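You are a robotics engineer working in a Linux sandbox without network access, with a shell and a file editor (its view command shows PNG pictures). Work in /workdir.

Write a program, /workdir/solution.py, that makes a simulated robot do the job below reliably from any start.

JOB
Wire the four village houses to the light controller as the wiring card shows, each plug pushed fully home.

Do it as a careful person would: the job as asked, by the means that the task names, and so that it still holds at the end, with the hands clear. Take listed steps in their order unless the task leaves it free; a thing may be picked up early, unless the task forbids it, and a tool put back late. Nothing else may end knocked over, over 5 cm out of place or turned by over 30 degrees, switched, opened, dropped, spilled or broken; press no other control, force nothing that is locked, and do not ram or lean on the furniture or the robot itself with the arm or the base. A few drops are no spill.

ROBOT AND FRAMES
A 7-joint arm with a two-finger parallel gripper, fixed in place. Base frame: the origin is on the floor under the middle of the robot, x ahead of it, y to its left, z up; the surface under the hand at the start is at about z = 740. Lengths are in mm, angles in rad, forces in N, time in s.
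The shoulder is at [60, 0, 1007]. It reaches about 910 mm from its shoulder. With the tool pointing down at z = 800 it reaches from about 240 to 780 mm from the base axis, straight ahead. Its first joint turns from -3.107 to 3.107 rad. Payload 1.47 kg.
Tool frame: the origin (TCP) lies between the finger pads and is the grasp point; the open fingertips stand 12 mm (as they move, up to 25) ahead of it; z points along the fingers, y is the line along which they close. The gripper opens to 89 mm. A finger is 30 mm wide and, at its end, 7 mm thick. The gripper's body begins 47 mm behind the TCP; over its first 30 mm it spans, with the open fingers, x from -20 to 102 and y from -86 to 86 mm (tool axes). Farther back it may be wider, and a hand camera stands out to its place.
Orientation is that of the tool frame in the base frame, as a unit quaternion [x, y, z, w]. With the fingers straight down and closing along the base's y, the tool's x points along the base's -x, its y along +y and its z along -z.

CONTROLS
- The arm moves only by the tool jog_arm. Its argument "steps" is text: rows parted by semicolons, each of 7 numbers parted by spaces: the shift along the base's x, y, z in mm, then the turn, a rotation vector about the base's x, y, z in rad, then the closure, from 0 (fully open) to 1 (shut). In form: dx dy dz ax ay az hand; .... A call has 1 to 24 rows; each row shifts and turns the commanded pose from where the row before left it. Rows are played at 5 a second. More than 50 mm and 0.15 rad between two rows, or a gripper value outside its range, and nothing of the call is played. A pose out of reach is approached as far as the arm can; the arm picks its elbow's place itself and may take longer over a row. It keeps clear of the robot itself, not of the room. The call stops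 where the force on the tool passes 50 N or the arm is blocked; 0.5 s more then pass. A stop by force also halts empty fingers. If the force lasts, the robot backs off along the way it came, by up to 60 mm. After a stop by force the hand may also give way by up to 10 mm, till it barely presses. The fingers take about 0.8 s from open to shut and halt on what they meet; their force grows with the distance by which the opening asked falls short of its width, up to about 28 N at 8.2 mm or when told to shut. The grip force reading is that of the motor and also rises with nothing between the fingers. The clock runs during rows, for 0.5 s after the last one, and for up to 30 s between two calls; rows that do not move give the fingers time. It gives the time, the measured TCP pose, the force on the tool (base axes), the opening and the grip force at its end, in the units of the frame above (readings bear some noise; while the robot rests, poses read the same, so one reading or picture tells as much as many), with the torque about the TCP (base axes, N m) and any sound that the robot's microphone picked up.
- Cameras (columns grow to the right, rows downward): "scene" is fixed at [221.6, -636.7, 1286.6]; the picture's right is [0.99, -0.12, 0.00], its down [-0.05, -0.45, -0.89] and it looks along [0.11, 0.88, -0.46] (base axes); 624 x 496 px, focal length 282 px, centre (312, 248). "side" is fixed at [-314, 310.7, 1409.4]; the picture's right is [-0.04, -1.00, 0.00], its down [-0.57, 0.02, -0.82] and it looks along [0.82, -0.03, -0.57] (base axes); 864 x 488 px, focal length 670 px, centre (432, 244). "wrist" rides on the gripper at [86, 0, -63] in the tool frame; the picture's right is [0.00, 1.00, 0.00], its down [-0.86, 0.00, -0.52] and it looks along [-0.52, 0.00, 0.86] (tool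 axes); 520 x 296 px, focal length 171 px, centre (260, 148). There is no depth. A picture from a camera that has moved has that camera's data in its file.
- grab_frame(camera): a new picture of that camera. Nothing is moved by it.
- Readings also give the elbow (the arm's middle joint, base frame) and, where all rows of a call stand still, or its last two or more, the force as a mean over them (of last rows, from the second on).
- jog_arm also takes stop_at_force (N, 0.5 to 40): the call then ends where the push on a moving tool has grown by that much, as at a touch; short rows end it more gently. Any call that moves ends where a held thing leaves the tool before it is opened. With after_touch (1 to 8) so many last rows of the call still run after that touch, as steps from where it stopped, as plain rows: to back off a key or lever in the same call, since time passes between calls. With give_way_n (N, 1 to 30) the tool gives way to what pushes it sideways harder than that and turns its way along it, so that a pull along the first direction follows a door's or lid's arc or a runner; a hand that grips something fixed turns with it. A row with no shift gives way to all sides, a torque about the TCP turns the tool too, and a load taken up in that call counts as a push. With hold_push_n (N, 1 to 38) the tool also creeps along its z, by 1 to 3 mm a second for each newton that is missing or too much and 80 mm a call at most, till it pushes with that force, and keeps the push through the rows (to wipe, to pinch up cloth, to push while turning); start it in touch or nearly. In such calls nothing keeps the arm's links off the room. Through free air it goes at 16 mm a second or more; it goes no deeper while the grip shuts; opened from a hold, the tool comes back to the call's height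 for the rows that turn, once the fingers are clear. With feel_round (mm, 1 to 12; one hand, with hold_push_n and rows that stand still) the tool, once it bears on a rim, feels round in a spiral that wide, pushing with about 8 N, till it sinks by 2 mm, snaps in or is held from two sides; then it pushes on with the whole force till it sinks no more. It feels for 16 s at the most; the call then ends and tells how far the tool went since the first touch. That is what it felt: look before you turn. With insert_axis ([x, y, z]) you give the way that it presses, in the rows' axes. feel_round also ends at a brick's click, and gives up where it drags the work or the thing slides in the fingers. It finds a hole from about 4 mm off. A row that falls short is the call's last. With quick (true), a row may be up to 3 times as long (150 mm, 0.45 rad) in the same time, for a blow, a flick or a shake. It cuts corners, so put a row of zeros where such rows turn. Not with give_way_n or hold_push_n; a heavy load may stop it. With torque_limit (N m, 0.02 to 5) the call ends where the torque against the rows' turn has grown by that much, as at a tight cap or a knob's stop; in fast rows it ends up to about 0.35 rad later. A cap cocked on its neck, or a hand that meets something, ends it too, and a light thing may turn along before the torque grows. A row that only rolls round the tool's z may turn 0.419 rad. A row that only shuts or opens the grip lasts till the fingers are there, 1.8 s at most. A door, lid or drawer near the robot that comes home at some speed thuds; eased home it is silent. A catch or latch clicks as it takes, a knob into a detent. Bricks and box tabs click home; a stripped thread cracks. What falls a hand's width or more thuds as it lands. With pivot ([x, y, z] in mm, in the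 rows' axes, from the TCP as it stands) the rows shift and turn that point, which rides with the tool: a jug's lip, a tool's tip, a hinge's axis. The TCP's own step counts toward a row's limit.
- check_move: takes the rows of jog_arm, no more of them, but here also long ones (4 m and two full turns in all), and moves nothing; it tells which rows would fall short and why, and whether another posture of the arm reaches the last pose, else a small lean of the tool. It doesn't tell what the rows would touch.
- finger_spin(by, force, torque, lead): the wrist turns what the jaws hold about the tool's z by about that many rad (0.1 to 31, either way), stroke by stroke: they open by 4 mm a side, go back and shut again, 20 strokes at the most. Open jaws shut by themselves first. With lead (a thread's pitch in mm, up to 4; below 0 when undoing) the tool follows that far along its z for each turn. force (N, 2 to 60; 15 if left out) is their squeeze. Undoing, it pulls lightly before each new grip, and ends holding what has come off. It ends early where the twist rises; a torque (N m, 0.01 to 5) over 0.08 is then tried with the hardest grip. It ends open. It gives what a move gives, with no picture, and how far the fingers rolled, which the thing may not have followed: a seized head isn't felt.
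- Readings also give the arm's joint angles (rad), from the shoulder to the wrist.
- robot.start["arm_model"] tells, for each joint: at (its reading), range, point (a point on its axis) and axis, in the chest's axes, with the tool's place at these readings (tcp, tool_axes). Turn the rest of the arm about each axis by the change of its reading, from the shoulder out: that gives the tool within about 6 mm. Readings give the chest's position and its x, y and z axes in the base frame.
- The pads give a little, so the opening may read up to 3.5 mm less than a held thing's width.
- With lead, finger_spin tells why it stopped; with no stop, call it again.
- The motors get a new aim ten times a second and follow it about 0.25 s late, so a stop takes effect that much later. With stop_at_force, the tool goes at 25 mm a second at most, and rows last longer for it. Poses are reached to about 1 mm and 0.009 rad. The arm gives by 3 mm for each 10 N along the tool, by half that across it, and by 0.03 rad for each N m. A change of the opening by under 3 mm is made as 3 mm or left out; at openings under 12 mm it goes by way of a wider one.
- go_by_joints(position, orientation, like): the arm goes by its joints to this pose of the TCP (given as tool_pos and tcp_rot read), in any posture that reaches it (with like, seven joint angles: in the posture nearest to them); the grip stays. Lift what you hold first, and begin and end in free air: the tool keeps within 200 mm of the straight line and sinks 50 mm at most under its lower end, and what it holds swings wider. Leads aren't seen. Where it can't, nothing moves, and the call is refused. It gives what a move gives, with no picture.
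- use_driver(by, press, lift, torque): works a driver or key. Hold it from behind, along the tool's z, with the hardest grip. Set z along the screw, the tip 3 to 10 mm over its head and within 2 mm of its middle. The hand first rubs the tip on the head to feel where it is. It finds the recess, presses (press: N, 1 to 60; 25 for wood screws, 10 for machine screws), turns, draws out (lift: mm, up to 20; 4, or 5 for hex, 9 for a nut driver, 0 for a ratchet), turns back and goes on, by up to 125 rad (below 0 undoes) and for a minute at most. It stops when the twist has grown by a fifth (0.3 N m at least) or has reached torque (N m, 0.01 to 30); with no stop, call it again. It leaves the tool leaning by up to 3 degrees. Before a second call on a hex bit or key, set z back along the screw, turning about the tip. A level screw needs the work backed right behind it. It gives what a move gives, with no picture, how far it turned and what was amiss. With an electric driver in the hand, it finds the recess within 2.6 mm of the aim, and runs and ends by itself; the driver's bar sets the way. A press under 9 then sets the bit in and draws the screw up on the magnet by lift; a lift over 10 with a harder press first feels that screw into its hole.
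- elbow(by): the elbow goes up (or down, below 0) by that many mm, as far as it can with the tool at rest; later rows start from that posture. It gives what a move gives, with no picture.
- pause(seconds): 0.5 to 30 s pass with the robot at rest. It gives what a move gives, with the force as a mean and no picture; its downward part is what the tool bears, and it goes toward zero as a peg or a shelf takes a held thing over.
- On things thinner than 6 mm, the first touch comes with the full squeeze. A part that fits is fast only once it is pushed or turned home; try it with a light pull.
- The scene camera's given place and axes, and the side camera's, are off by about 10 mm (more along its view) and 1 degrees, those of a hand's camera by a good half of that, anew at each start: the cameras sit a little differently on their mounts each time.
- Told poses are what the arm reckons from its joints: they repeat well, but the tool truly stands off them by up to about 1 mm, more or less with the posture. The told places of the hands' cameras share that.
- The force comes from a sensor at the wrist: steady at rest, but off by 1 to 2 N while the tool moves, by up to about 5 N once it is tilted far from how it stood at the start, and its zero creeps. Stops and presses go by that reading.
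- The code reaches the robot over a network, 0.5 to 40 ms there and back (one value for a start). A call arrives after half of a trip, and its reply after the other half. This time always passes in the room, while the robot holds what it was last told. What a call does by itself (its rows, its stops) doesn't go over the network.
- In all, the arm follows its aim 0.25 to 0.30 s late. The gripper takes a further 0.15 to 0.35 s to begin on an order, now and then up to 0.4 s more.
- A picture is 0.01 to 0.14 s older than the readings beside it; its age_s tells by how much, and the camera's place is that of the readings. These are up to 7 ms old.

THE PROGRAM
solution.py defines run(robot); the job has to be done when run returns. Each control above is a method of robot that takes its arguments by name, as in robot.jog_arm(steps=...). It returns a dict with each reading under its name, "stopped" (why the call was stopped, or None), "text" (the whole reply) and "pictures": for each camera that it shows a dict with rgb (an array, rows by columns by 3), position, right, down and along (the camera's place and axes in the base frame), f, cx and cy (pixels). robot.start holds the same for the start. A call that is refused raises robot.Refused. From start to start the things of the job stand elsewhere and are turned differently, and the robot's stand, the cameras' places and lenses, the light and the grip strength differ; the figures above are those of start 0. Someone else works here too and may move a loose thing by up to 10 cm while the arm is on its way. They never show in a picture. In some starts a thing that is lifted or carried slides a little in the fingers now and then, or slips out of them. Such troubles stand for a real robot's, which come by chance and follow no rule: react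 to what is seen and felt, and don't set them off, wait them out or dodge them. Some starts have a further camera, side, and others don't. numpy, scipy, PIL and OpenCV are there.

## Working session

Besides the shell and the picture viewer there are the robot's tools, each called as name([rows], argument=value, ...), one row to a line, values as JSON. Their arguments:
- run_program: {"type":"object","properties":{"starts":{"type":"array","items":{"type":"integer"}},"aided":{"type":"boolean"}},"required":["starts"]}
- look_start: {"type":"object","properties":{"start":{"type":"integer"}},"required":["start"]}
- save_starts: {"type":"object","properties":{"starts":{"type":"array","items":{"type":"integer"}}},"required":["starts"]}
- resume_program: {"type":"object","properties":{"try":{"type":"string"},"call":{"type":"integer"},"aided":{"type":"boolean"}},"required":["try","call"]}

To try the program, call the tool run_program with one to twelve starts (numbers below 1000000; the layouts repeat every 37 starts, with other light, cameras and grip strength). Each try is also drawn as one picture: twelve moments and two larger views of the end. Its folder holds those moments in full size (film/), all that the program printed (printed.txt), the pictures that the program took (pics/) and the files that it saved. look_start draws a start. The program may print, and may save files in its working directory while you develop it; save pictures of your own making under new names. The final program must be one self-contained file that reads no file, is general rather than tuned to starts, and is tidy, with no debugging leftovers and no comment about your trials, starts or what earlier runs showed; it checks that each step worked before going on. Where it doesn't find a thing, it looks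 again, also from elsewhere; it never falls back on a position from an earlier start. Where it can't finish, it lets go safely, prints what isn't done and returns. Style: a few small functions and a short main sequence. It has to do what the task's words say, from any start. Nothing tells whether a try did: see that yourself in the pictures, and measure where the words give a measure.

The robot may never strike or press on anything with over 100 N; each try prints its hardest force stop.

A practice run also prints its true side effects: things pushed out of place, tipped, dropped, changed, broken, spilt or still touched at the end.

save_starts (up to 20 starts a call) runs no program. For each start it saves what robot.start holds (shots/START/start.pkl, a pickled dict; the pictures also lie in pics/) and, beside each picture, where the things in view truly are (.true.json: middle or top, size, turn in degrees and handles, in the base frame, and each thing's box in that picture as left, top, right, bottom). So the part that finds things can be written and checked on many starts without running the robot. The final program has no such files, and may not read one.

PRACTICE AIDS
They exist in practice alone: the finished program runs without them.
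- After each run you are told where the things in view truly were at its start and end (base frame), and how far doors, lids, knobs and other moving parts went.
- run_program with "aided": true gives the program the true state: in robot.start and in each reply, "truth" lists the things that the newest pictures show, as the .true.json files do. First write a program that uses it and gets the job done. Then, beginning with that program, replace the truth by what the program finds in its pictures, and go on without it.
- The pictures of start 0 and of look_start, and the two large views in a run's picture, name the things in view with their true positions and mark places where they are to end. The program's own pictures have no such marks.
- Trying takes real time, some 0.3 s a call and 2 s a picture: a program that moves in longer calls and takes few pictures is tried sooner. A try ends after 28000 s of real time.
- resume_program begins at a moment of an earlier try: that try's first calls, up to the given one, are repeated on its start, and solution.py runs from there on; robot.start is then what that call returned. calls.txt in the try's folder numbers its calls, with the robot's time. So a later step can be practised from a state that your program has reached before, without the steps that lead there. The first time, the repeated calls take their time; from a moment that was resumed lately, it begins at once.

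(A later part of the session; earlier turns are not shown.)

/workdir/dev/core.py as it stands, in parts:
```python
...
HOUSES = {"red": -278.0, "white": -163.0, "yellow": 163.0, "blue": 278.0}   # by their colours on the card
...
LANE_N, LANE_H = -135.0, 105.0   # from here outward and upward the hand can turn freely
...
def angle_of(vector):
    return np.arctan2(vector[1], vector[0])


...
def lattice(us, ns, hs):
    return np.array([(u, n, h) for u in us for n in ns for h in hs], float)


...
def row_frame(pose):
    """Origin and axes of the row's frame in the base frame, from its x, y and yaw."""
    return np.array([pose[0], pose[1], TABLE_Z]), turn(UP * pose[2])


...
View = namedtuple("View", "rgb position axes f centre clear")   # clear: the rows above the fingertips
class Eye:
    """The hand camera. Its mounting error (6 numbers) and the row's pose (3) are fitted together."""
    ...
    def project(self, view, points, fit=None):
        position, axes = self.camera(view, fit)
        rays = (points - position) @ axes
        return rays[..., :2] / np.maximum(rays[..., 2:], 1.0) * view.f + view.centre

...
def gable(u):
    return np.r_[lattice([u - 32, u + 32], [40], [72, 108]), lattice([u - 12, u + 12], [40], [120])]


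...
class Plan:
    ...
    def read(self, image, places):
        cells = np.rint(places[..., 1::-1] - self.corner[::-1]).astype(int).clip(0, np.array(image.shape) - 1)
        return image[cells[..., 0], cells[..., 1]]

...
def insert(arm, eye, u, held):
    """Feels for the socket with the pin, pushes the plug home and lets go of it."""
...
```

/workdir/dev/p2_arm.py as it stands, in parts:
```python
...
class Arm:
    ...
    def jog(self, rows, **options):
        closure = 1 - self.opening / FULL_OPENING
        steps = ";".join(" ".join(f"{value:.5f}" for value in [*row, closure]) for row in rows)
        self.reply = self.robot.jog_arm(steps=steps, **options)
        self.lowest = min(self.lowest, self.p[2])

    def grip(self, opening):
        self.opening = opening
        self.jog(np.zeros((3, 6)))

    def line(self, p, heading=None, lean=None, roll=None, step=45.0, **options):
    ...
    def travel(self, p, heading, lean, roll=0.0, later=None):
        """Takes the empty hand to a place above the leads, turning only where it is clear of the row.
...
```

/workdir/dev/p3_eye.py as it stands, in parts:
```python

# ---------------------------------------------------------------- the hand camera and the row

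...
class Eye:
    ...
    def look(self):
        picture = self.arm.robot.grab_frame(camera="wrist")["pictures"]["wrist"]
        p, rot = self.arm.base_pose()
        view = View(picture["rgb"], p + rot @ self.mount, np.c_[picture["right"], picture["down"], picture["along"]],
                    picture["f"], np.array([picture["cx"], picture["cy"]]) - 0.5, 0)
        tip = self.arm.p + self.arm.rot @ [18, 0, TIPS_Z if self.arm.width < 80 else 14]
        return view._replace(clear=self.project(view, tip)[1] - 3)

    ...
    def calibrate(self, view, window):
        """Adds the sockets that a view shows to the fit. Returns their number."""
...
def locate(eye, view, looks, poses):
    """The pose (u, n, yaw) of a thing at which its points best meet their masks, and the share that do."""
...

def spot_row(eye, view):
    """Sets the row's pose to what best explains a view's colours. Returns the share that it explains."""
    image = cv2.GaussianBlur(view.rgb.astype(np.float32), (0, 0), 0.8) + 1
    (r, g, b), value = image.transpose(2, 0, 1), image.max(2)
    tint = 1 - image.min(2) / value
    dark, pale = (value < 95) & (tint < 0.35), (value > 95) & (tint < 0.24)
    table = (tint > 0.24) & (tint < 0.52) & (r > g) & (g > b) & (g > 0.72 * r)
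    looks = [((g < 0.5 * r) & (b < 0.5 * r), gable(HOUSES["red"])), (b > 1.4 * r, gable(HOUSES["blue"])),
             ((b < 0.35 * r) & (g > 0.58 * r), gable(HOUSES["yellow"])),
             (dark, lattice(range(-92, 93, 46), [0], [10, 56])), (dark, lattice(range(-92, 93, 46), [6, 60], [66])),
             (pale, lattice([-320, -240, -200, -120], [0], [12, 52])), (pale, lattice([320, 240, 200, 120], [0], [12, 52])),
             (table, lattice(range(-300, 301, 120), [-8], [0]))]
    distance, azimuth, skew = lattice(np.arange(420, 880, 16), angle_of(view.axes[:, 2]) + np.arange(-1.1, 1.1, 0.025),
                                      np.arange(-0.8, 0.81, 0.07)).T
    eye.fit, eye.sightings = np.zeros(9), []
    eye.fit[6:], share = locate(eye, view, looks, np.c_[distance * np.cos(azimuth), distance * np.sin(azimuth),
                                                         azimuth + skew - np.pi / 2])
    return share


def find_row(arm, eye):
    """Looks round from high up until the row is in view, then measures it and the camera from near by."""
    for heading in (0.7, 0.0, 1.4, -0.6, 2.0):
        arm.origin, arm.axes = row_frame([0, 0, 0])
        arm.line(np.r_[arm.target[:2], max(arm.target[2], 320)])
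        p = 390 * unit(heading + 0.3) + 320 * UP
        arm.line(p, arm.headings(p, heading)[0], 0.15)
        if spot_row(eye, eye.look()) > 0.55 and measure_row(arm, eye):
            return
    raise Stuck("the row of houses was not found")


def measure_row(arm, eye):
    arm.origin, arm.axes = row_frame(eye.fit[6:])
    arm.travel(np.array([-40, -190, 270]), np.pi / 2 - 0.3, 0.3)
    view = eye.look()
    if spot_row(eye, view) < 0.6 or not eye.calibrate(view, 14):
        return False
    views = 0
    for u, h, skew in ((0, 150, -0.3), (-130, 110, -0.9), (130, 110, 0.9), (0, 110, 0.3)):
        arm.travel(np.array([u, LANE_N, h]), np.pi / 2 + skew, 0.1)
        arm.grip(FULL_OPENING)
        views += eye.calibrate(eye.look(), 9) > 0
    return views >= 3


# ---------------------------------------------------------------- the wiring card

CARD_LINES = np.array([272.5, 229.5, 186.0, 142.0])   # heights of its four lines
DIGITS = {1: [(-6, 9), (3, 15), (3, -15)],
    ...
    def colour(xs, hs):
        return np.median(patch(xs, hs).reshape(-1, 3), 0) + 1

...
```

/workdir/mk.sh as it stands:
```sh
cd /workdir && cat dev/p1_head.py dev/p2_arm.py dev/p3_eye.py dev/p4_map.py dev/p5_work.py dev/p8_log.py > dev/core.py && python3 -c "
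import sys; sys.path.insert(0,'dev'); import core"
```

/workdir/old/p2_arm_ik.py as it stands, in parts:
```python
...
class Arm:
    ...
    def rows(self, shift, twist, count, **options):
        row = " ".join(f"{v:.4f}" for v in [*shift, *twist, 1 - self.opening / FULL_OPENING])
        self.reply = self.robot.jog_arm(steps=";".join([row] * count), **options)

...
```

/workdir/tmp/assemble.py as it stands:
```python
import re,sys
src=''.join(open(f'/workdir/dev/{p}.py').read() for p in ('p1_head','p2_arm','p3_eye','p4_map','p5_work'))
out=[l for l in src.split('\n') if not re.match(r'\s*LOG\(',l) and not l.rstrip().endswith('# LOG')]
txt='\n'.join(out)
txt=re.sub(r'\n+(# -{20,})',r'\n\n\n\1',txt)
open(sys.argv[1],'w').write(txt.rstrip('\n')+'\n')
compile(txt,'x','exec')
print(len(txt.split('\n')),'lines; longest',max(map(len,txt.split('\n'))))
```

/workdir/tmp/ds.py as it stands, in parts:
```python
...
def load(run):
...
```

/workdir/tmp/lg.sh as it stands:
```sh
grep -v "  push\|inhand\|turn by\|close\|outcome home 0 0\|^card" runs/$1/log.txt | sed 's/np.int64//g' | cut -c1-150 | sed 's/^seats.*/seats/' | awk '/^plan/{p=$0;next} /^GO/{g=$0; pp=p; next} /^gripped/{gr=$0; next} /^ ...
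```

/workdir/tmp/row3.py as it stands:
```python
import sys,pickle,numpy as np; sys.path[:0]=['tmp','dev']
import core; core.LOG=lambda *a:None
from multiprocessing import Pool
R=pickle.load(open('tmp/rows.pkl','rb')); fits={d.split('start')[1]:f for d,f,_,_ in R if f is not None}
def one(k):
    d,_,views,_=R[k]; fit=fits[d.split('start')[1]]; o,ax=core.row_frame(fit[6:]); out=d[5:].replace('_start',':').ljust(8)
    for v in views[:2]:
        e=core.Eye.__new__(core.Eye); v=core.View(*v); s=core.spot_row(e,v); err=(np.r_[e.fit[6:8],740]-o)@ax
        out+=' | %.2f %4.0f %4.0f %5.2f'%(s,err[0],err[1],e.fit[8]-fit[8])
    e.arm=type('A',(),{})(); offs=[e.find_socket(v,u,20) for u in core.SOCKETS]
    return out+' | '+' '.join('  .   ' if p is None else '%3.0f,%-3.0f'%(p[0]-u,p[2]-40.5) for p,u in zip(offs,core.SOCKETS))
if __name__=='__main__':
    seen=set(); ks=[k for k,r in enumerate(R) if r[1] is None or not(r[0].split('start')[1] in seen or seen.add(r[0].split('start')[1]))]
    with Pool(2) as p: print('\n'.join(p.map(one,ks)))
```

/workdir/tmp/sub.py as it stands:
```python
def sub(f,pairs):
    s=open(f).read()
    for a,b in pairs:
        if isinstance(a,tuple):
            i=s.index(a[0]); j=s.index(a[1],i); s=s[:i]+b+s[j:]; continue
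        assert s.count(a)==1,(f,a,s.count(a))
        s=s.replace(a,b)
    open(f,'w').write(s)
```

```bash
cd /workdir && cat > tmp/row4.py <<'EOF'
import sys,pickle,numpy as np,cv2; sys.path[:0]=['tmp','dev']
import core; from core import *
np.set_printoptions(precision=2,suppress=True,linewidth=200)
R=pickle.load(open('tmp/rows.pkl','rb')); fits={d.split('start')[1]:f for d,f,_,_ in R if f is not None}
seen=set()
for d,_,views,_ in R:
    s=d.split('start')[1]
    if s in seen: continue
    seen.add(s); e=Eye.__new__(Eye); e.fit=fits[s]; v=View(*views[-1 if s!='108' else 1])
    im=cv2.GaussianBlur(v.rgb.astype(np.float32),(0,0),.8)+1
    def col(pts):
        px=np.rint(e.project(v,pts)).astype(int).clip(0,[519,295]); return im[px[:,1],px[:,0]]
    def vt(c): return '%3.0f %.2f'%(np.median(c.max(1)),np.median(1-c.min(1)/c.max(1)))
    t=np.median(col(lattice(range(-300,301,120),[-8],[0])),0); pale=col(lattice([-320,-240,-200,-120,320,240,200,120],[0],[12,52]))
    print(s.rjust(4),'table',t/t[0],'%3.0f'%t[0],'pale',vt(pale),np.median(pale,0)/np.median(pale,0)[0],'dark',vt(col(lattice(range(-92,93,46),[0],[10,56]))),'blue',np.median(col(gable(278)),0).round(),'body',np.median(im[286:294,220:300].reshape(-1,3),0).round())
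EOF
python3 tmp/row4.py
```

```text
 100 table [1.   0.81 0.65]  84 pale 124 0.18 [1.   0.88 0.82] dark  38 0.29 blue [42. 34. 29.] body [186. 167. 149.]
  74 table [1.   0.81 0.62]  96 pale 155 0.15 [1.   0.9  0.85] dark  46 0.28 blue [66. 79. 95.] body [247. 223. 198.]
  77 table [1.   0.82 0.66]  74 pale 124 0.14 [1.   0.88 0.85] dark  37 0.24 blue [44. 48. 56.] body [178. 159. 142.]
  79 table [1.   0.87 0.76]  80 pale 128 0.08 [1.   0.95 0.94] dark  36 0.17 blue [45. 53. 64.] body [183. 173. 157.]
  81 table [1.   0.83 0.66]  69 pale 113 0.09 [1.   0.92 0.89] dark  32 0.19 blue [33. 30. 31.] body [136. 113.  97.]
  82 table [1.   0.78 0.61]  97 pale 155 0.13 [1.   0.92 0.88] dark  42 0.23 blue [59. 74. 97.] body [204. 189. 168.]
  86 table [1.   0.84 0.66]  74 pale 119 0.13 [1.   0.92 0.84] dark  30 0.25 blue [40. 42. 54.] body [168. 156. 140.]
  89 table [1.   0.86 0.69]  90 pale 137 0.11 [1.   0.92 0.86] dark  40 0.20 blue [56. 68. 80.] body [189. 175. 161.]
  90 table [1.   0.84 0.85]  84 pale 149 0.11 [1.   0.9  0.84] dark  43 0.21 blue [51. 45. 41.] body [185. 159. 135.]
  95 table [1.   0.84 0.67]  67 pale 108 0.07 [1.   0.96 0.94] dark  28 0.15 blue [36. 44. 60.] body [156. 149. 139.]
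  97 table [1.   0.85 0.67]  84 pale 133 0.13 [1.   0.92 0.84] dark  37 0.26 blue [37. 32. 26.] body [122. 112. 100.]
  99 table [1.   0.84 0.67]  79 pale 133 0.13 [1.   0.92 0.86] dark  38 0.24 blue [41. 36. 31.] body [121. 107.  90.]
  75 table [1.   0.81 0.64]  70 pale 123 0.15 [1.   0.89 0.82] dark  35 0.25 blue [38. 40. 49.] body [168. 151. 127.]
  78 table [1.   0.85 0.67]  74 pale 131 0.11 [1.   0.94 0.87] dark  34 0.22 blue [40. 36. 32.] body [181. 170. 137.]
  80 table [1.   0.86 0.69]  83 pale 136 0.09 [1.   0.92 0.88] dark  37 0.19 blue [45. 57. 65.] body [183. 172. 153.]
  83 table [1.   0.85 0.71]  76 pale 125 0.03 [1.   0.99 0.98] dark  32 0.07 blue [47. 60. 82.] body [165. 164. 155.]
  85 table [1.   0.82 0.66]  87 pale 136 0.13 [1.   0.91 0.87] dark  34 0.21 blue [53. 64. 81.] body [192. 172. 157.]
  87 table [1.   0.81 0.61]  81 pale 124 0.18 [1.   0.87 0.79] dark  34 0.30 blue [40. 39. 44.] body [180. 159. 125.]
 394 table [1.   0.79 0.6 ]  71 pale 115 0.18 [1.   0.9  0.84] dark  34 0.28 blue [41. 48. 54.] body [173. 154. 122.]
 417 table [1.   0.85 0.72]  72 pale 131 0.09 [1.   0.92 0.88] dark  33 0.17 blue [40. 35. 32.] body [183. 169. 155.]
 458 table [1.   0.88 0.71]  79 pale 123 0.07 [1.   0.94 0.9 ] dark  31 0.17 blue [33. 30. 31.] body [111. 102.  91.]
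 498 table [1.   0.84 0.68]  66 pale 112 0.12 [1.   0.92 0.83] dark  29 0.28 blue [37. 43. 49.] body [175. 164. 147.]
 536 table [1.   0.82 0.63]  91 pale 145 0.19 [1.   0.88 0.79] dark  42 0.28 blue [52. 60. 66.] body [207. 187. 163.]
 574 table [1.   0.89 0.74]  78 pale 125 0.04 [1.   0.95 0.92] dark  35 0.15 blue [42. 51. 66.] body [177. 171. 161.]
 614 table [1.   0.85 0.67]  85 pale 125 0.15 [1.   0.92 0.85] dark  41 0.24 blue [43. 39. 36.] body [161. 140. 122.]
 656 table [1.   0.87 0.69]  76 pale 124 0.09 [1.   0.95 0.9 ] dark  33 0.19 blue [37. 35. 31.] body [175. 167. 152.]
 694 table [1.   0.79 0.62]  73 pale 118 0.12 [1.   0.91 0.86] dark  33 0.24 blue [42. 55. 66.] body [153. 141. 129.]
 732 table [1.   0.87 0.72]  93 pale 137 0.11 [1.   0.92 0.87] dark  42 0.16 blue [50. 56. 67.] body [206. 191. 146.]
 770 table [1.   0.84 0.7 ]  78 pale 129 0.11 [1.   0.91 0.84] dark  33 0.19 blue [40. 42. 46.] body [185. 171. 133.]
 105 table [1.   0.91 0.75]  71 pale 124 0.08 [1.   0.93 0.88] dark  36 0.20 blue [38. 35. 32.] body [143. 135. 121.]
 106 table [1.   0.82 0.64]  74 pale 115 0.15 [1.   0.89 0.82] dark  30 0.27 blue [33. 30. 30.] body [156. 144. 131.]
 107 table [1.   0.84 0.66]  97 pale 151 0.15 [1.   0.89 0.81] dark  41 0.24 blue [48. 48. 53.] body [213. 197. 177.]
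 108 table [1.   0.77 0.58]  89 pale 145 0.23 [1.   0.83 0.75] dark  41 0.34 blue [47. 38. 36.] body [168. 128. 106.]
 109 table [1.   0.86 0.66]  65 pale 112 0.13 [1.   0.91 0.84] dark  30 0.23 blue [41. 47. 53.] body [152. 141. 123.]
 110 table [1.   0.88 0.73]  84 pale 137 0.07 [1.   0.95 0.91] dark  37 0.20 blue [45. 42. 39.] body [191. 182. 159.]
 111 table [1.   0.78 0.57]  83 pale 136 0.22 [1.   0.86 0.77] dark  38 0.36 blue [47. 39. 33.] body [190. 166. 142.]
 113 table [1.   0.92 0.78]  80 pale 129 0.04 [1.   0.97 0.91] dark  39 0.12 blue [44. 49. 53.] body [125. 113.  98.]
 116 table [1.   0.91 0.81]  79 pale 125 0.06 [1.   0.96 0.93] dark  34 0.14 blue [49. 64. 79.] body [175. 170. 154.]
 118 table [1.   0.78 0.59]  66 pale 119 0.15 [1.   0.88 0.82] dark  32 0.32 blue [37. 37. 42.] body [111.  90.  75.]
 123 table [1.   0.87 0.69]  86 pale 134 0.11 [1.   0.93 0.88] dark  36 0.21 blue [41. 37. 34.] body [200. 190. 169.]
 127 table [1.   0.85 0.81]  69 pale 121 0.11 [1.   0.9  0.85] dark  33 0.22 blue [42. 48. 54.] body [171. 158. 146.]
 131 table [1.   0.85 0.66]  93 pale 139 0.14 [1.   0.91 0.83] dark  40 0.23 blue [47. 49. 53.] body [194. 174. 130.]
 132 table [1.   0.87 0.69]  72 pale 114 0.07 [1.   0.94 0.91] dark  27 0.18 blue [41. 49. 68.] body [147. 141. 132.]
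 134 table [1.   0.85 0.68]  81 pale 126 0.11 [1.   0.93 0.88] dark  36 0.22 blue [37. 39. 43.] body [176. 167. 153.]
 136 table [1.   0.89 0.79]  76 pale 124 0.06 [1.   0.97 0.95] dark  32 0.14 blue [47. 60. 82.] body [128. 120. 108.]
```

```bash
cd /workdir && python3 - <<'EOF'
import sys; sys.path.insert(0,'tmp')
from sub import sub
sub('dev/p3_eye.py',[(("def spot_row(eye, view):","def find_row"),'''def row_looks(rgb):
    """Masks of the row's colours in a picture, each with points of the row that have that colour."""
    image = cv2.GaussianBlur(rgb.astype(np.float32), (0, 0), 0.8) + 1
    (r, g, b), value = image.transpose(2, 0, 1), image.max(2)
    tint = 1 - image.min(2) / value
    dark, pale = (value < 85) & (tint < 0.35), (value > 85) & (tint < 0.24)
    table = (tint > 0.24) & (tint < 0.52) & (r > g) & (g > b) & (g > 0.72 * r)
    return [((g < 0.5 * r) & (b < 0.5 * r), gable(HOUSES["red"])), (b > 1.4 * r, gable(HOUSES["blue"])),
            ((b < 0.35 * r) & (g > 0.58 * r), gable(HOUSES["yellow"])),
            (dark, lattice(range(-92, 93, 46), [0], [10, 56])), (dark, lattice(range(-92, 93, 46), [6, 60], [66])),
            (pale, lattice([-320, -240, -200, -120], [0], [12, 52])), (pale, lattice([120, 200, 240, 320], [0], [12, 52])),
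            (table, lattice(range(-300, 301, 120), [-8], [0]))]


def spot_row(eye, view):
    """Sets the row's pose to what best explains a view's colours, in plain, warm or cool light.
    Returns the share that it explains."""
    distance, azimuth, skew = lattice(np.arange(420, 880, 16), angle_of(view.axes[:, 2]) + np.arange(-1.1, 1.1, 0.025),
                                      np.arange(-0.8, 0.81, 0.07)).T
    poses = np.c_[distance * np.cos(azimuth), distance * np.sin(azimuth), azimuth + skew - np.pi / 2]
    eye.fit, eye.sightings = np.zeros(9), []
    fits = [locate(eye, view, row_looks(view.rgb / cast), poses) for cast in ([1, 1, 1], [1.1, 1, 0.92], [0.93, 1, 1.07])]
    eye.fit[6:], share = max(fits, key=lambda fit: fit[1])
    return share


'''),
(("def measure_row(arm, eye):","# ------"),'''def measure_row(arm, eye):
    """Finds the sockets from above the row's rough place, then fits row and camera to them. Tells if that worked."""
    arm.origin, arm.axes = row_frame(eye.fit[6:])
    for u, skew in ((-40, -0.3), (60, 0.3)):
        arm.travel(np.array([u, -170, 270]), np.pi / 2 + skew, 0.45)
        view = eye.look()
        if spot_row(eye, view) > 0.6 and eye.calibrate(view, 20):
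            break
    else:
        return False
    for u, h, skew in ((0, 150, -0.3), (-130, 110, -0.9), (130, 110, 0.9), (0, 110, 0.3)):
        arm.travel(np.array([u, LANE_N, h]), np.pi / 2 + skew, 0.1)
        eye.calibrate(eye.look(), 9)
    return len(eye.sightings) >= 4


''')])
EOF
grep -n "arm.grip(FULL_OPENING)" dev_v018/*.py | head -3; sh mk.sh; time python3 tmp/row3.py | cut -c1-120
```

```text
dev_v018/core.py:363:        arm.grip(FULL_OPENING)
dev_v018/p3_eye.py:146:        arm.grip(FULL_OPENING)
016:100  | 0.92    3   -7 -0.00 | 0.83    3   -0  0.01 |  -5,-0   -6,-2   -5,-3   -4,-3    .      .      .      .   
016:74   | 0.89   -5   -0 -0.00 | 0.90   -3    4 -0.02 |   6,-5    5,-4    4,-3    3,-2    2,-1    .      .      .   
016:77   | 0.45 -953 -157  0.30 | 0.88    9   11  0.02 |   .      .      .      .      .      .      .      .   
016:79   | 0.46 -887 -191  0.36 | 0.96   -6   -3  0.01 |   .      .      .      .      .      .      .      .   
016:81   | 0.88    2   -9  0.01 | 0.85    5   -2 -0.01 |   7,-3    5,-3    2,-2    1,-2   -1,-1    .      .      .   
016:82   | 0.90    4   16  0.01 | 0.88   -1   11  0.01 | -15,3   -10,3    -6,3    -3,3    -1,3     .      .      .   
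016:86   | 0.90    1    4 -0.01 | 0.95    0    6 -0.01 |   5,-2    5,-1    5,0     5,0     4,1     .      .      .   
016:89   | 0.90   22   15  0.01 | 0.89   13    4  0.02 | -15,4   -13,3   -10,3    -8,3    -5,3     .      .      .   
016:90   | 0.82   -5  -13  0.02 | 0.84    6   -7  0.02 |   4,3    -1,1    -5,-1   -6,-1    .      .      .      .   
016:95   | 0.94   -0   -9  0.01 | 0.90   -1   -2 -0.01 |  -2,-7    1,-5    2,-3    2,-3    2,-2    .      .      .   
016:97   | 0.93    3  -17  0.01 | 0.85    3  -14  0.01 |   3,1    -2,-0   -4,-1   -5,-2   -6,-3    .      .      .   
016:99   | 0.96    1   -3  0.02 | 0.88    1   -8  0.02 |   6,2     2,2    -1,3    -2,2    -3,3     .      .      .   
017:75   | 0.92    3    3 -0.01 | 0.91    5    6 -0.01 |  -3,-3   -1,-2    0,-1    0,-1    0,-1    .      .      .   
017:78   | 0.94    5   -7  0.01 | 0.88    3   -6  0.02 |  -3,2    -3,1    -4,1    -4,1    -4,0     .      .      .   
017:80   | 0.98   -3    5  0.01 | 0.98   -1    0  0.01 |  -5,4    -5,4    -5,4    -4,4     .      .      .      .   
017:83   | 0.96    5    7  0.00 | 0.96    4    7 -0.00 |  -2,2    -2,2    -2,3    -2,3    -2,3     .      .      .   
017:85   | 0.94   -2    9  0.01 | 0.96   -4    6 -0.00 |   7,-1    7,0     6,1     5,2     4,3     .      .      .   
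017:87   | 0.98    6   -9 -0.01 | 0.91    5   -4 -0.02 |  -4,0    -1,1    -0,1     0,1    -0,1     .      .      .   
018:394  | 0.92   -7   -4 -0.00 | 0.89   -3   -2 -0.00 |  -2,0    -2,1    -2,1    -2,1     .      .      .      .   
018:417  | 0.71    8    1 -0.00 | 0.90    8   -4  0.01 |  -1,2    -3,2    -3,2    -3,1    -3,1     .      .      .   
018:458  | 0.92   -6  -17 -0.00 | 0.86    3   -9  0.01 |   4,2    -0,0    -3,-1   -4,-1    .      .      .      .   
018:498  | 0.45 -957 -167  0.28 | 0.96    2    4  0.00 |   .      .      .      .      .      .      .      .   
018:536  | 0.93    2    4 -0.01 | 0.93    4    5 -0.01 |  -2,2    -2,1    -3,1    -3,1    -3,1     .      .      .   
018:574  | 0.90   19   12  0.02 | 0.94   11    5  0.02 |  -4,1    -5,1    -5,1    -5,1    -4,1     .      .      .   
018:614  | 0.83   -2   -6 -0.01 | 0.80    7   -7 -0.00 |   7,-3    3,-3    0,-2   -1,-2    .      .      .      .   
018:656  | 0.48 -890 -215  0.33 | 0.98    6  -12 -0.01 |   .      .      .      .      .      .      .      .   
018:694  | 0.44 -899 -159  0.31 | 0.88   -7   -5  0.02 |   .      .      .      .      .      .      .      .   
018:732  | 0.88    5    7 -0.00 | 0.96   -1    4  0.00 |  -6,3    -2,3     1,4     2,4     3,4     .      .      .   
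018:770  | 0.98   -4   -8 -0.01 | 0.92   -8   -2 -0.01 |  -8,0    -3,1    -0,2     1,2     2,2     .      .      .   
019:105  | 0.88  -12  -11 -0.02 | 0.83    2   -9  0.02 |   0,3    -3,1    -4,-0   -5,-1    .      .      .      .   
019:106  | 0.93    7   -4 -0.01 | 0.90    6   -2 -0.02 |  -7,-1   -3,-0   -2,0    -1,1    -1,1     .      .      .   
019:107  | 0.92    9    0 -0.00 | 0.92    6    1 -0.01 |   1,-0    1,0     1,1     1,2     1,2     .      .      .   
019:108  | 0.75    1    0  0.01 | 0.86   10   -2  0.01 |   7,-1    3,-1   -0,-0   -1,-0    .      .      .      .   
019:109  | 0.94   11    3 -0.02 | 0.91    8    3 -0.00 |  -5,-0   -4,-0   -2,0    -2,0    -2,0     .      .      .   
019:110  | 0.53 -880 -208  0.34 | 0.96   -3   -6  0.00 |   .      .      .      .      .      .      .      .   
020:108  | 0.75    1    0  0.01 | 0.88   12   -4  0.02 |   7,2     1,2    -2,2    -4,2     .      .      .      .   
020:111  | 0.89    2    2 -0.01 | 0.90    1   -2 -0.01 |   2,1     2,2     1,3     0,3    -1,4     .      .      .   
020:113  | 0.90   -1   -9  0.01 | 0.88    1   -5  0.01 |   6,2     1,0    -2,-1   -3,-1    .      .      .      .   
020:116  | 0.51 -930 -212  0.31 | 0.91   -5   -5 -0.00 |   .      .      .      .      .      .      .      .   
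020:118  | 0.88   -1   -0 -0.01 | 0.90    3    3 -0.01 |  -0,-4   -1,-4   -2,-4   -2,-4    .      .      .      .   
020:123  | 0.79    2  -12  0.01 | 0.88    3   -6  0.02 |  -0,3    -3,1    -5,1    -5,0     .      .      .      .   
020:127  | 0.93   10    4 -0.02 | 0.92    6    5 -0.02 |  -6,-1   -3,-0   -2,1    -1,1     .      .      .      .   
020:131  | 0.98   13   -4 -0.01 | 0.92   10   -1 -0.01 |  -2,-1   -2,-1   -2,-0   -2,-0   -2,-0    .      .      .   
020:132  | 0.93   -3    2 -0.01 | 0.94   -5    4 -0.02 |   8,-1    7,1     6,2     5,2     4,3     .      .      .   
020:134  | 0.95   -1   -5  0.01 | 0.93    2   -3  0.01 |  -1,0    -2,0    -3,0    -3,-0    .      .      .      .   
020:136  | 0.91  -13   -9  0.01 | 0.92  -16   -4 -0.01 |   7,-4    7,-3    6,-2    5,-1    4,-1    .      .      .   
real	0m37.210s
user	1m4.671s
sys	0m5.931s
```

```bash
cd /workdir && python3 - <<'EOF'
import sys; sys.path.insert(0,'tmp')
from sub import sub
sub('dev/p3_eye.py',[("        eye.calibrate(eye.look(), 9)\n","        arm.rest()\n        eye.calibrate(eye.look(), 9)\n"),("eye.look()) > 0.55 and","eye.look()) > 0.62 and"),("spot_row(eye, view) > 0.6 and","spot_row(eye, view) > 0.62 and")])
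sub('dev/p2_arm.py',[('''    def grip(self, opening):
        self.opening = opening
        self.jog(np.zeros((3, 6)))
''','''    def rest(self):
        self.jog(np.zeros((3, 6)))

    def grip(self, opening):
        self.opening = opening
        self.rest()
''')])
EOF
sh mk.sh; python3 - <<'EOF'
import glob,re,numpy as np
for d in sorted(glob.glob('runs/019_start*')+glob.glob('runs/020_start*')):
    L=open(d+'/log.txt').read().split('\n')
    p=[l for l in L if l.startswith('plan')]
    if len(p)<3: continue
    sc=re.findall(r'(\w)\([^)]*\|([\d.]+)\)',p[0]); cl=[float(x) for l in L if l.startswith('close') for x in re.findall(r'\|([\d.]+)\)',l)[:1]]
    w=[float(l.split()[1]) for l in L if l.startswith('gripped')]; w=[x for x in w if x>8]
    se=[int(x) for x in re.findall(r'int64\((-\d+)\)',[l for l in L if l.startswith('seats')][-1])]
    print(d[5:].replace('_start',':').ljust(8),' '.join(a+b[2:] for a,b in sc).ljust(36),'close %.2f %.2f'%(min(cl),np.median(cl)),'w %.1f-%.1f'%(min(w),max(w)),se)
EOF
for s in 111 118 127 131 134; do echo == $s; sh tmp/lg.sh 020_start$s | grep -B2 -A1 "STUCK.*\(plug\)" | cut -c1-140; done
```

```text
019:105  b90 b90 r90 r89 w92 w89 g92 g89      close 0.79 0.88 w 12.8-13.9 [-15, -16, -17, -14, -15, -14, -14, -14]
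019:106  b93 b92 r91 r90 w82 w78 g92 g93      close 0.83 0.88 w 12.7-13.2 [-13, -13, -19, -13, -13, -12]
019:107  b92 b90 r88 r89 w91 w87 g93 g93      close 0.79 0.86 w 12.7-13.3 [-14, -14, -14, -14, -14, -13, -13, -12]
019:109  b88 b89 r85 r85 w92 w89 g84 g86      close 0.71 0.89 w 12.7-13.5 [-15, -15, -15, -14, -16, -14, -13, -12]
019:110  b92 b92 r90 r90 w91 w90 g92 g90      close 0.80 0.86 w 12.8-13.7 [-15, -15, -14, -13, -14, -14, -14, -14]
019:394  b93 b87 r89 r88 w92 w92 g90 g89      close 0.82 0.91 w 12.8-13.1 [-13, -14, -14, -14, -14, -14, -13, -15]
019:417  b92 b93 r88 r89 w88 w77 g93 g93      close 0.80 0.85 w 12.9-13.6 [-13, -13, -14, -12, -14, -13, -13, -14]
019:574  b93 b87 r93 r91 w94 w92 g93 g87      close 0.71 0.90 w 12.9-13.1 [-15, -14, -15, -13, -14, -14, -15, -14]
019:732  b92 b90 r90 r89 w84 w89 g92 g89      close 0.69 0.90 w 12.8-14.0 [-13, -14, -18, -13, -14, -13, -14, -13]
019:75   b93 b92 r90 r87 w93 w93 g93 g92      close 0.79 0.90 w 12.9-13.6 [-14, -13, -14, -14, -15, -15, -16, -14]
019:85   b93 b88 r88 r86 w91 w87 g93 g92      close 0.79 0.87 w 13.0-13.3 [-13, -14, -14, -14, -13, -13, -13, -12]
020:106  b93 b91 r91 r90 w67 g92 g92          close 0.75 0.87 w 12.7-13.9 [-13, -13, -12, -13, -13, -13, -14, -12]
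020:111  b93 b90 r81 r76 w87 w86 g91 g90      close 0.74 0.84 w 12.8-13.6 [-14, -15, -17, -14, -15, -15, -15, -14]
020:113  b93 b85 r88 r88 w92 w90 g92 g91      close 0.81 0.86 w 12.8-13.6 [-12, -13, -14, -14, -14, -14, -13, -13]
020:116  b92 b90 r90 r90 w85 g92 g90          close 0.81 0.89 w 12.8-13.9 [-13, -13, -15, -12, -13, -14, -13, -14]
020:118  b91 b92 r88 r89 w90 w88 g87 g87      close 0.77 0.89 w 12.8-13.2 [-14, -15, -14, -15, -16, -14, -15, -14]
020:123  b92 b92 r87 r80 w90 w88 g92 g90      close 0.79 0.84 w 12.9-13.7 [-14, -14, -13, -14, -14, -14, -13, -12]
020:127  b92 b92 r90 r89 w90 w92 g92 g90      close 0.76 0.87 w 12.9-14.0 [-13, -13, -13, -12, -14, -14, -16, -14]
020:131  b93 b76 r89 r89 w91 w87 g93 g82      close 0.77 0.90 w 12.8-14.0 [-13, -15, -14, -14, -14, -13, -13]
020:132  b89 b90 r84 r89 w88 w87 g91 g91      close 0.79 0.89 w 12.9-14.1 [-13, -14, -14, -14, -14, -14, -14, -14]
020:134  b93 b93 r91 r79 w84 w86 g92 g89      close 0.73 0.90 w 12.8-13.1 [-12, -13, -14, -12, -13, -14, -13, -13]
020:136  b84 b76 r87 r91 w86 w82 g92 g91      close 0.81 0.85 w 12.8-13.2 [-14, -14, -14, -15, -14, -15, -14, -14]
== 111
outcome blocked 0 0
outcome stiff 0 3
STUCK white the plug did not go into its socket [-271.6  -41.3   71.5] [ 0.   0.  -0.6] 12.80 422.90
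== 118
plan 002_plan b(140,-85,-157|0.91) b(122,-45,-158|0.92) r(-52,-67,-29|0.88) r(-74,-105,-31|0.89) w(-157,-267,28|0.90) w(-179,-228,29|0.88) g
GO white [-157.2 -266.9    6.4] -23.00
STUCK white the plug is not where it was [-168.2 -271.5  104.2] [-0.1 -0.   0.2] 22.00 52.50
plan 020_plan g(116,-219,177|0.90) g(120,-175,176|0.83) 381.60
== 127
plan 023_plan w(-46,-241,21|0.82) w(-53,-200,29|0.88) 486.20
GO white [ -53.4 -199.9    6.4] -278.00
STUCK white the plug could not be carried to its socket [ -61.9 -205.8  105.4] [-0.2 -0.2 -0.1] 12.90 523.10
plan 026_plan w(-45,-242,24|0.90) w(-55,-201,28|0.88) 560.10
== 131
plan 009_plan b(32,-93,-171|0.92) b(39,-134,-169|0.81) r(-97,-168,22|0.78) r(-113,-128,22|0.78) w(-177,-237,-7|0.90) w(-173,-194,-6|0.84) 20
GO blue [ 31.8 -93.4   6.4] 278.00
STUCK blue the plug could not be carried to its socket [  44.2 -136.5  105.9] [ 0.6 -0.4 -0.2] 12.80 234.00
plan 015_plan b(30,-143,-158|0.77) w(-177,-237,-6|0.89) w(-172,-194,-6|0.90) 339.60
== 134
plan 013_plan b(85,-148,159|0.92) b(105,-112,152|0.89) r(114,-209,-8|0.81) w(-3,-145,-6|0.80) w(-9,-192,-10|0.72) 323.10
GO red [ 114.  -209.3    6.4] 163.00
STUCK red the plug is not where it was [ 102.9 -207.7  104.9] [-0.   0.4 -0.6] 22.10 329.10
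plan 016_plan b(85,-149,157|0.91) b(105,-114,152|0.89) r(114,-210,-15|0.81) w(-2,-147,-6|0.82) w(-4,-194,-9|0.71) 360.80
```

```bash
cd /workdir && n=$(grep -n "STUCK white the plug did" runs/020_start111/log.txt | cut -d: -f1); sed -n "$((n-32)),$((n+22))p" runs/020_start111/log.txt | sed 's/np.int64//g' | cut -c1-150; head -12 runs/020_start118/log.txt | cut -c1-220; grep -B1 "plug is not where" runs/020_start134/log.txt; ls runs/020_start111/*inhand* runs/020_start118/00[2-6]* runs/020_start134/01[3-6]*png
```

```text
  push -23.21 [  0.5 -11.9   1.3] 
  push -21.58 [ -0.  -15.8   1.1] SNAP
  push -21.58 [  0.8 -22.3   3.4] 
outcome home 0 0
plan 012_plan b(112,-125,-155|0.93) b(93,-86,-155|0.88) g(94,-245,-146|0.93) g(70,-208,-148|0.91) 309.40
PULL white False [ 20.1 -79.6] [-75.1 -90.4  27. ] -2.93 100 [  80. -255.]
gripped 2.90 [-0.3 -0.1 -0.3] [ 0.3  0.  -0.3] 28.00
plan 013_plan b(92,-87,-155|0.93) b(112,-127,-154|0.92) w(112,-188,41|0.90) g(94,-246,-146|0.75) 358.30
GO white [ 111.7 -187.9    6.4] -278.00
close 014_close w(113,-184,41|0.74)
gripped 13.20 [-0.2  0.5  0.6] [ 0.1  0.1 -0.2] 27.80
turn by 0.85
inhand 015_inhand 13.20 [0.967, 0.525, 0.288, 1.855, -0.311, 0.693, -2.484]
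  push -33.00 [-0.   0.1  0. ] 
  push -30.24 [ 0.5 -1.5  0.4] 
  push -28.61 [ 2.3 -6.2  6. ] 
  push -28.19 [  2.7 -11.6   4.8] 
  push -28.05 [  2.3 -14.3   3.2] 
  push -27.91 [  2.9 -20.1   4.2] 
outcome blocked 0 0
  push -33.14 [-0.5 -0.4  0.2] 
  push -30.45 [ 0.4 -2.8 -0.8] 
  push -28.97 [ 1.4 -5.2 -0.6] 
  push -28.54 [  1.6 -10.    0.6] 
  push -27.84 [  2.7 -16.5   2.7] 
  push -27.84 [  3.  -21.2   3.7] 
  push -27.55 [  4.  -26.7   5.2] 
  push -27.34 [  3.9 -32.2   6. ] 
  push -27.13 [  3.8 -35.1   5.7] 
  push -25.22 [  1.6 -35.4   2.4] 
  push -17.58 [ -0.7 -26.4  -0.6] 
outcome stiff 0 3
STUCK white the plug did not go into its socket [-271.6  -41.3   71.5] [ 0.   0.  -0.6] 12.80 422.90
seats 016_seats [] [((-278.0, 'white'), None), ((-163.0, 'green'), None), ((-69.0, 'red'), (-17)), ((-23.0, 'white'), (-14)), ((23.0, 'blue'), None), 
plan 017_plan b(112,-126,-154|0.93) b(93,-86,-156|0.92) w(-274,-134,103|0.76) g(70,-210,-156|0.90) g(94,-245,-147|0.90) 465.00
GO white [-273.5 -134.     6.4] -278.00
close 018_close w(-275,-134,102|0.80)
gripped 13.20 [0.5 0.3 0.4] [ 0.4  0.1 -0.4] 27.80
turn by -0.21
inhand 019_inhand 13.20 [0.775, 0.571, 0.503, 1.841, -0.471, 0.735, -2.388]
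  push -33.00 [-0.1  0.1 -0.4] 
  push -31.16 [ 0.6 -2.5 -0.2] 
  push -29.25 [ 1.3 -6.8  2. ] 
  push -28.40 [ 1.2 -9.5  1.8] 
  push -27.41 [  2.4 -14.1   3.7] 
  push -26.56 [  2.4 -17.7   3.7] 
  push -26.00 [  2.7 -22.1   3.9] 
  push -22.53 [  1.2 -18.8   1.4] SNAP
  push -22.46 [  2.2 -26.    2.8] 
outcome home 0 0
plan 020_plan b(92,-86,-155|0.92) b(111,-126,-155|0.85) g(70,-211,-155|0.85) g(93,-245,-147|0.92) 515.80
GO blue [ 91.8 -86.1   6.4] 278.00
close 021_close b(91,-88,-155|0.90)
gripped 12.80 [-0.9 -0.9  0.3] [ 0.   0.  -0.5] 28.10
turn by -2.01
margin 0.808072 1.5925714
margin 0.35118073 0.5475102
margin 0.32673883 3.8092322
card 001_card (('red', 'white', 'yellow', 'blue'), ('white', 'green', 'red', 'blue'), (2, 4, 1, 3))
plan 002_plan b(140,-85,-157|0.91) b(122,-45,-158|0.92) r(-52,-67,-29|0.88) r(-74,-105,-31|0.89) w(-157,-267,28|0.90) w(-179,-228,29|0.88) g(120,-175,176|0.87) g(117,-219,177|0.87) 42.00
GO white [-157.2 -266.9    6.4] -23.00
close 003_close []
STUCK white the plug is not where it was [-168.2 -271.5  104.2] [-0.1 -0.   0.2] 22.00 52.50
seats 004_seats [] [((-278.0, 'white'), None), ((-163.0, 'green'), None), ((-69.0, 'red'), None), ((-23.0, 'white'), None), ((23.0, 'blue'), None), ((69.0, 'green'), None), ((163.0, 'red'), None), ((278.0, 'blue'), None)
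plan 005_plan b(141,-85,-158|0.92) b(123,-44,-159|0.86) r(-74,-104,-30|0.89) r(-51,-66,-30|0.87) w(-156,-266,29|0.89) w(-180,-229,29|0.86) g(121,-175,176|0.91) g(118,-219,177|0.94) 82.20
GO white [-180.2 -228.9    6.4] -278.00
close 006_close w(-177,-227,31|0.87)
close 014_close []
STUCK red the plug is not where it was [ 102.9 -207.7  104.9] [-0.   0.4 -0.6] 22.10 329.10
runs/020_start111/005_inhand.png
runs/020_start111/008_inhand.png
runs/020_start111/011_inhand.png
runs/020_start111/015_inhand.png
runs/020_start111/019_inhand.png
runs/020_start111/022_inhand.png
runs/020_start111/025_inhand.png
runs/020_start111/028_inhand.png
runs/020_start111/031_inhand.png
runs/020_start118/002_plan.pkl
runs/020_start118/002_plan.png
runs/020_start118/003_close.pkl
runs/020_start118/003_close.png
runs/020_start118/004_seats.pkl
runs/020_start118/004_seats.png
runs/020_start118/005_plan.pkl
runs/020_start118/005_plan.png
runs/020_start118/006_close.pkl
runs/020_start118/006_close.png
runs/020_start134/013_plan.png
runs/020_start134/014_close.png
runs/020_start134/015_seats.png
runs/020_start134/016_plan.png
```

```bash
cd /workdir && cat > tmp/closeview.py <<'EOF'
import sys,glob,pickle,cv2,numpy as np
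sys.path.insert(0,'tmp'); from mont import mont
def pic_at(d,t):
    L=pickle.load(open(d+'/calls.pkl','rb')); g=[i for i,c in enumerate(L) if c[0]=='grab_frame']
    fs=sorted(glob.glob(d+'/pics/*_wrist.png'),key=lambda f:int(f.split('/')[-1].split('_')[0]))[1:]
    k=max(k for k,i in enumerate(g) if L[i-1][2]['t']<=t+0.01); return cv2.imread(fs[k])
def fit(im,h=400): return cv2.resize(im,None,fx=h/im.shape[0],fy=h/im.shape[0],interpolation=cv2.INTER_CUBIC)
if __name__=='__main__':
    row1=np.hstack([fit(pic_at('runs/020_start118',52.5)[:200,130:390]),fit(cv2.imread('runs/020_start118/003_close.png')),fit(pic_at('runs/020_start134',329.1)[:200,130:390]),fit(cv2.imread('runs/020_start134/014_close.png'))])
    row2=np.hstack([fit(cv2.imread(f)[130:290,170:350]) for f in ('runs/020_start111/015_inhand.png','runs/020_start111/019_inhand.png',sorted(glob.glob('runs/020_start106/*inhand.png'))[-2])])
    w=max(row1.shape[1],row2.shape[1]); cv2.imwrite('tmp/a.png',np.vstack([cv2.copyMakeBorder(r,0,0,0,w-r.shape[1],0) for r in (row1,row2)]))
EOF
python3 tmp/closeview.py
```

```text
(no output)
```

View /workdir/tmp/a.png

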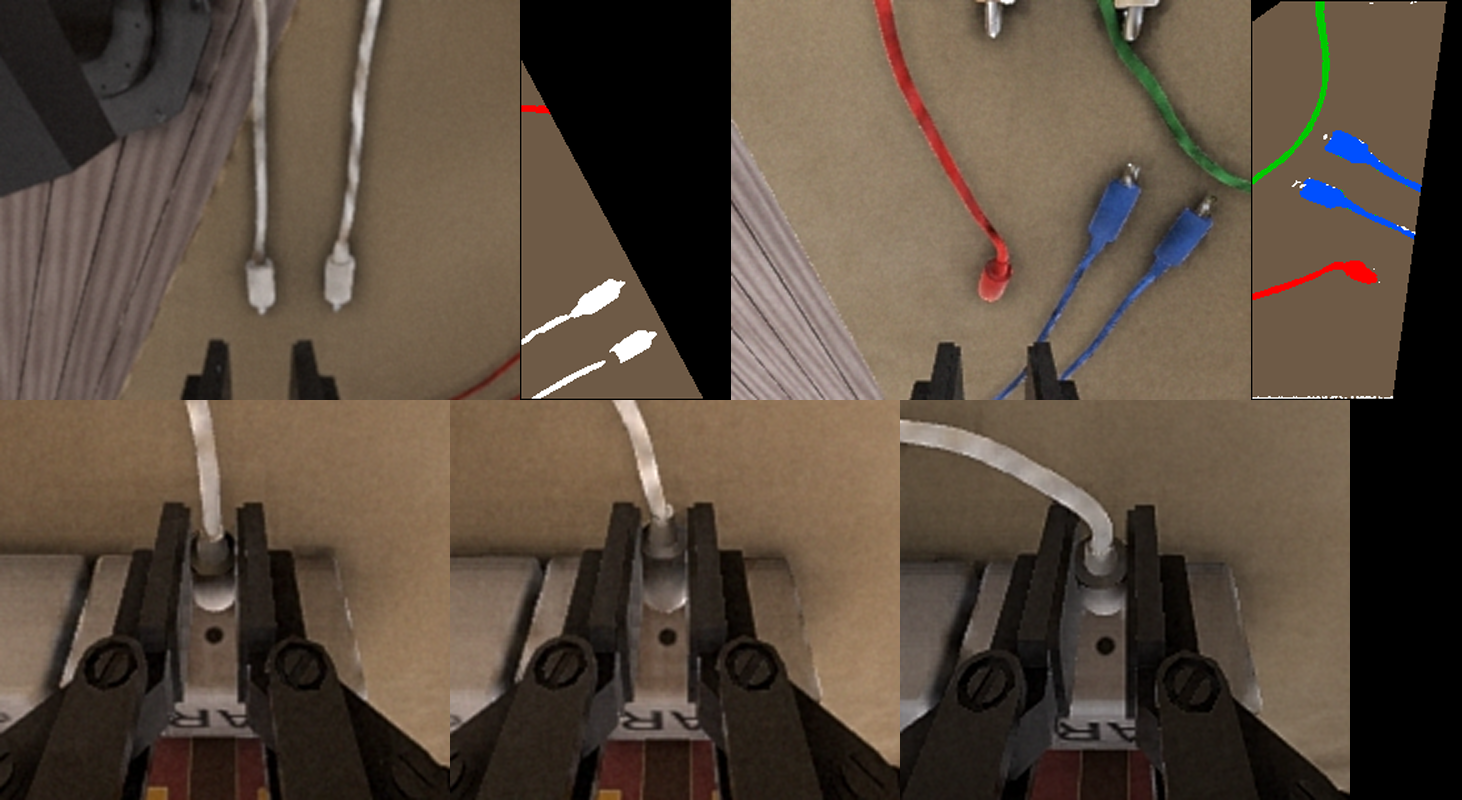

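```bash
cd /workdir && ls dev tmp | head -80 && wc -l dev/p*.py && sh mk.sh && python3 tmp/assemble.py tmp/single.py && wc -l tmp/single.py
```

```text
dev:
__pycache__
core.py
lab.py
p1_head.py
p2_arm.py
p3_eye.py
p4_map.py
p5_work.py
p8_log.py
p9_data.py
rec.py
wrapper.py
x1.py
x2.py

tmp:
a.png
assemble.py
b.png
ba0.py
c1.py
c2.py
calls.py
card.py
card2.py
cards.pkl
closeview.py
ds.pkl
ds.py
ev.py
fin.py
fin2.py
fin3.py
final.py
find.py
full.py
geo.py
held.py
iktest.py
judge.py
kin.py
lg.sh
mont.py
mont2.py
ov.py
pl.py
plans.py
plug.py
pull.py
reach.py
replay.py
row.py
row2.py
row3.py
row4.py
rowerr.py
rows.pkl
seq.py
show.py
side.png
side_0.png
side_12.png
side_18.png
side_24.png
side_30.png
side_36.png
side_6.png
sideb_12.png
sideb_25.png
sub.py
touch.py
tr.py
v1.py
v2.py
v3.py
v4.py
wrist.png
x0.pkl
   96 dev/p1_head.py
  128 dev/p2_arm.py
  239 dev/p3_eye.py
  137 dev/p4_map.py
  363 dev/p5_work.py
   27 dev/p8_log.py
   17 dev/p9_data.py
 1007 total
943 lines; longest 131
942 tmp/single.py
```

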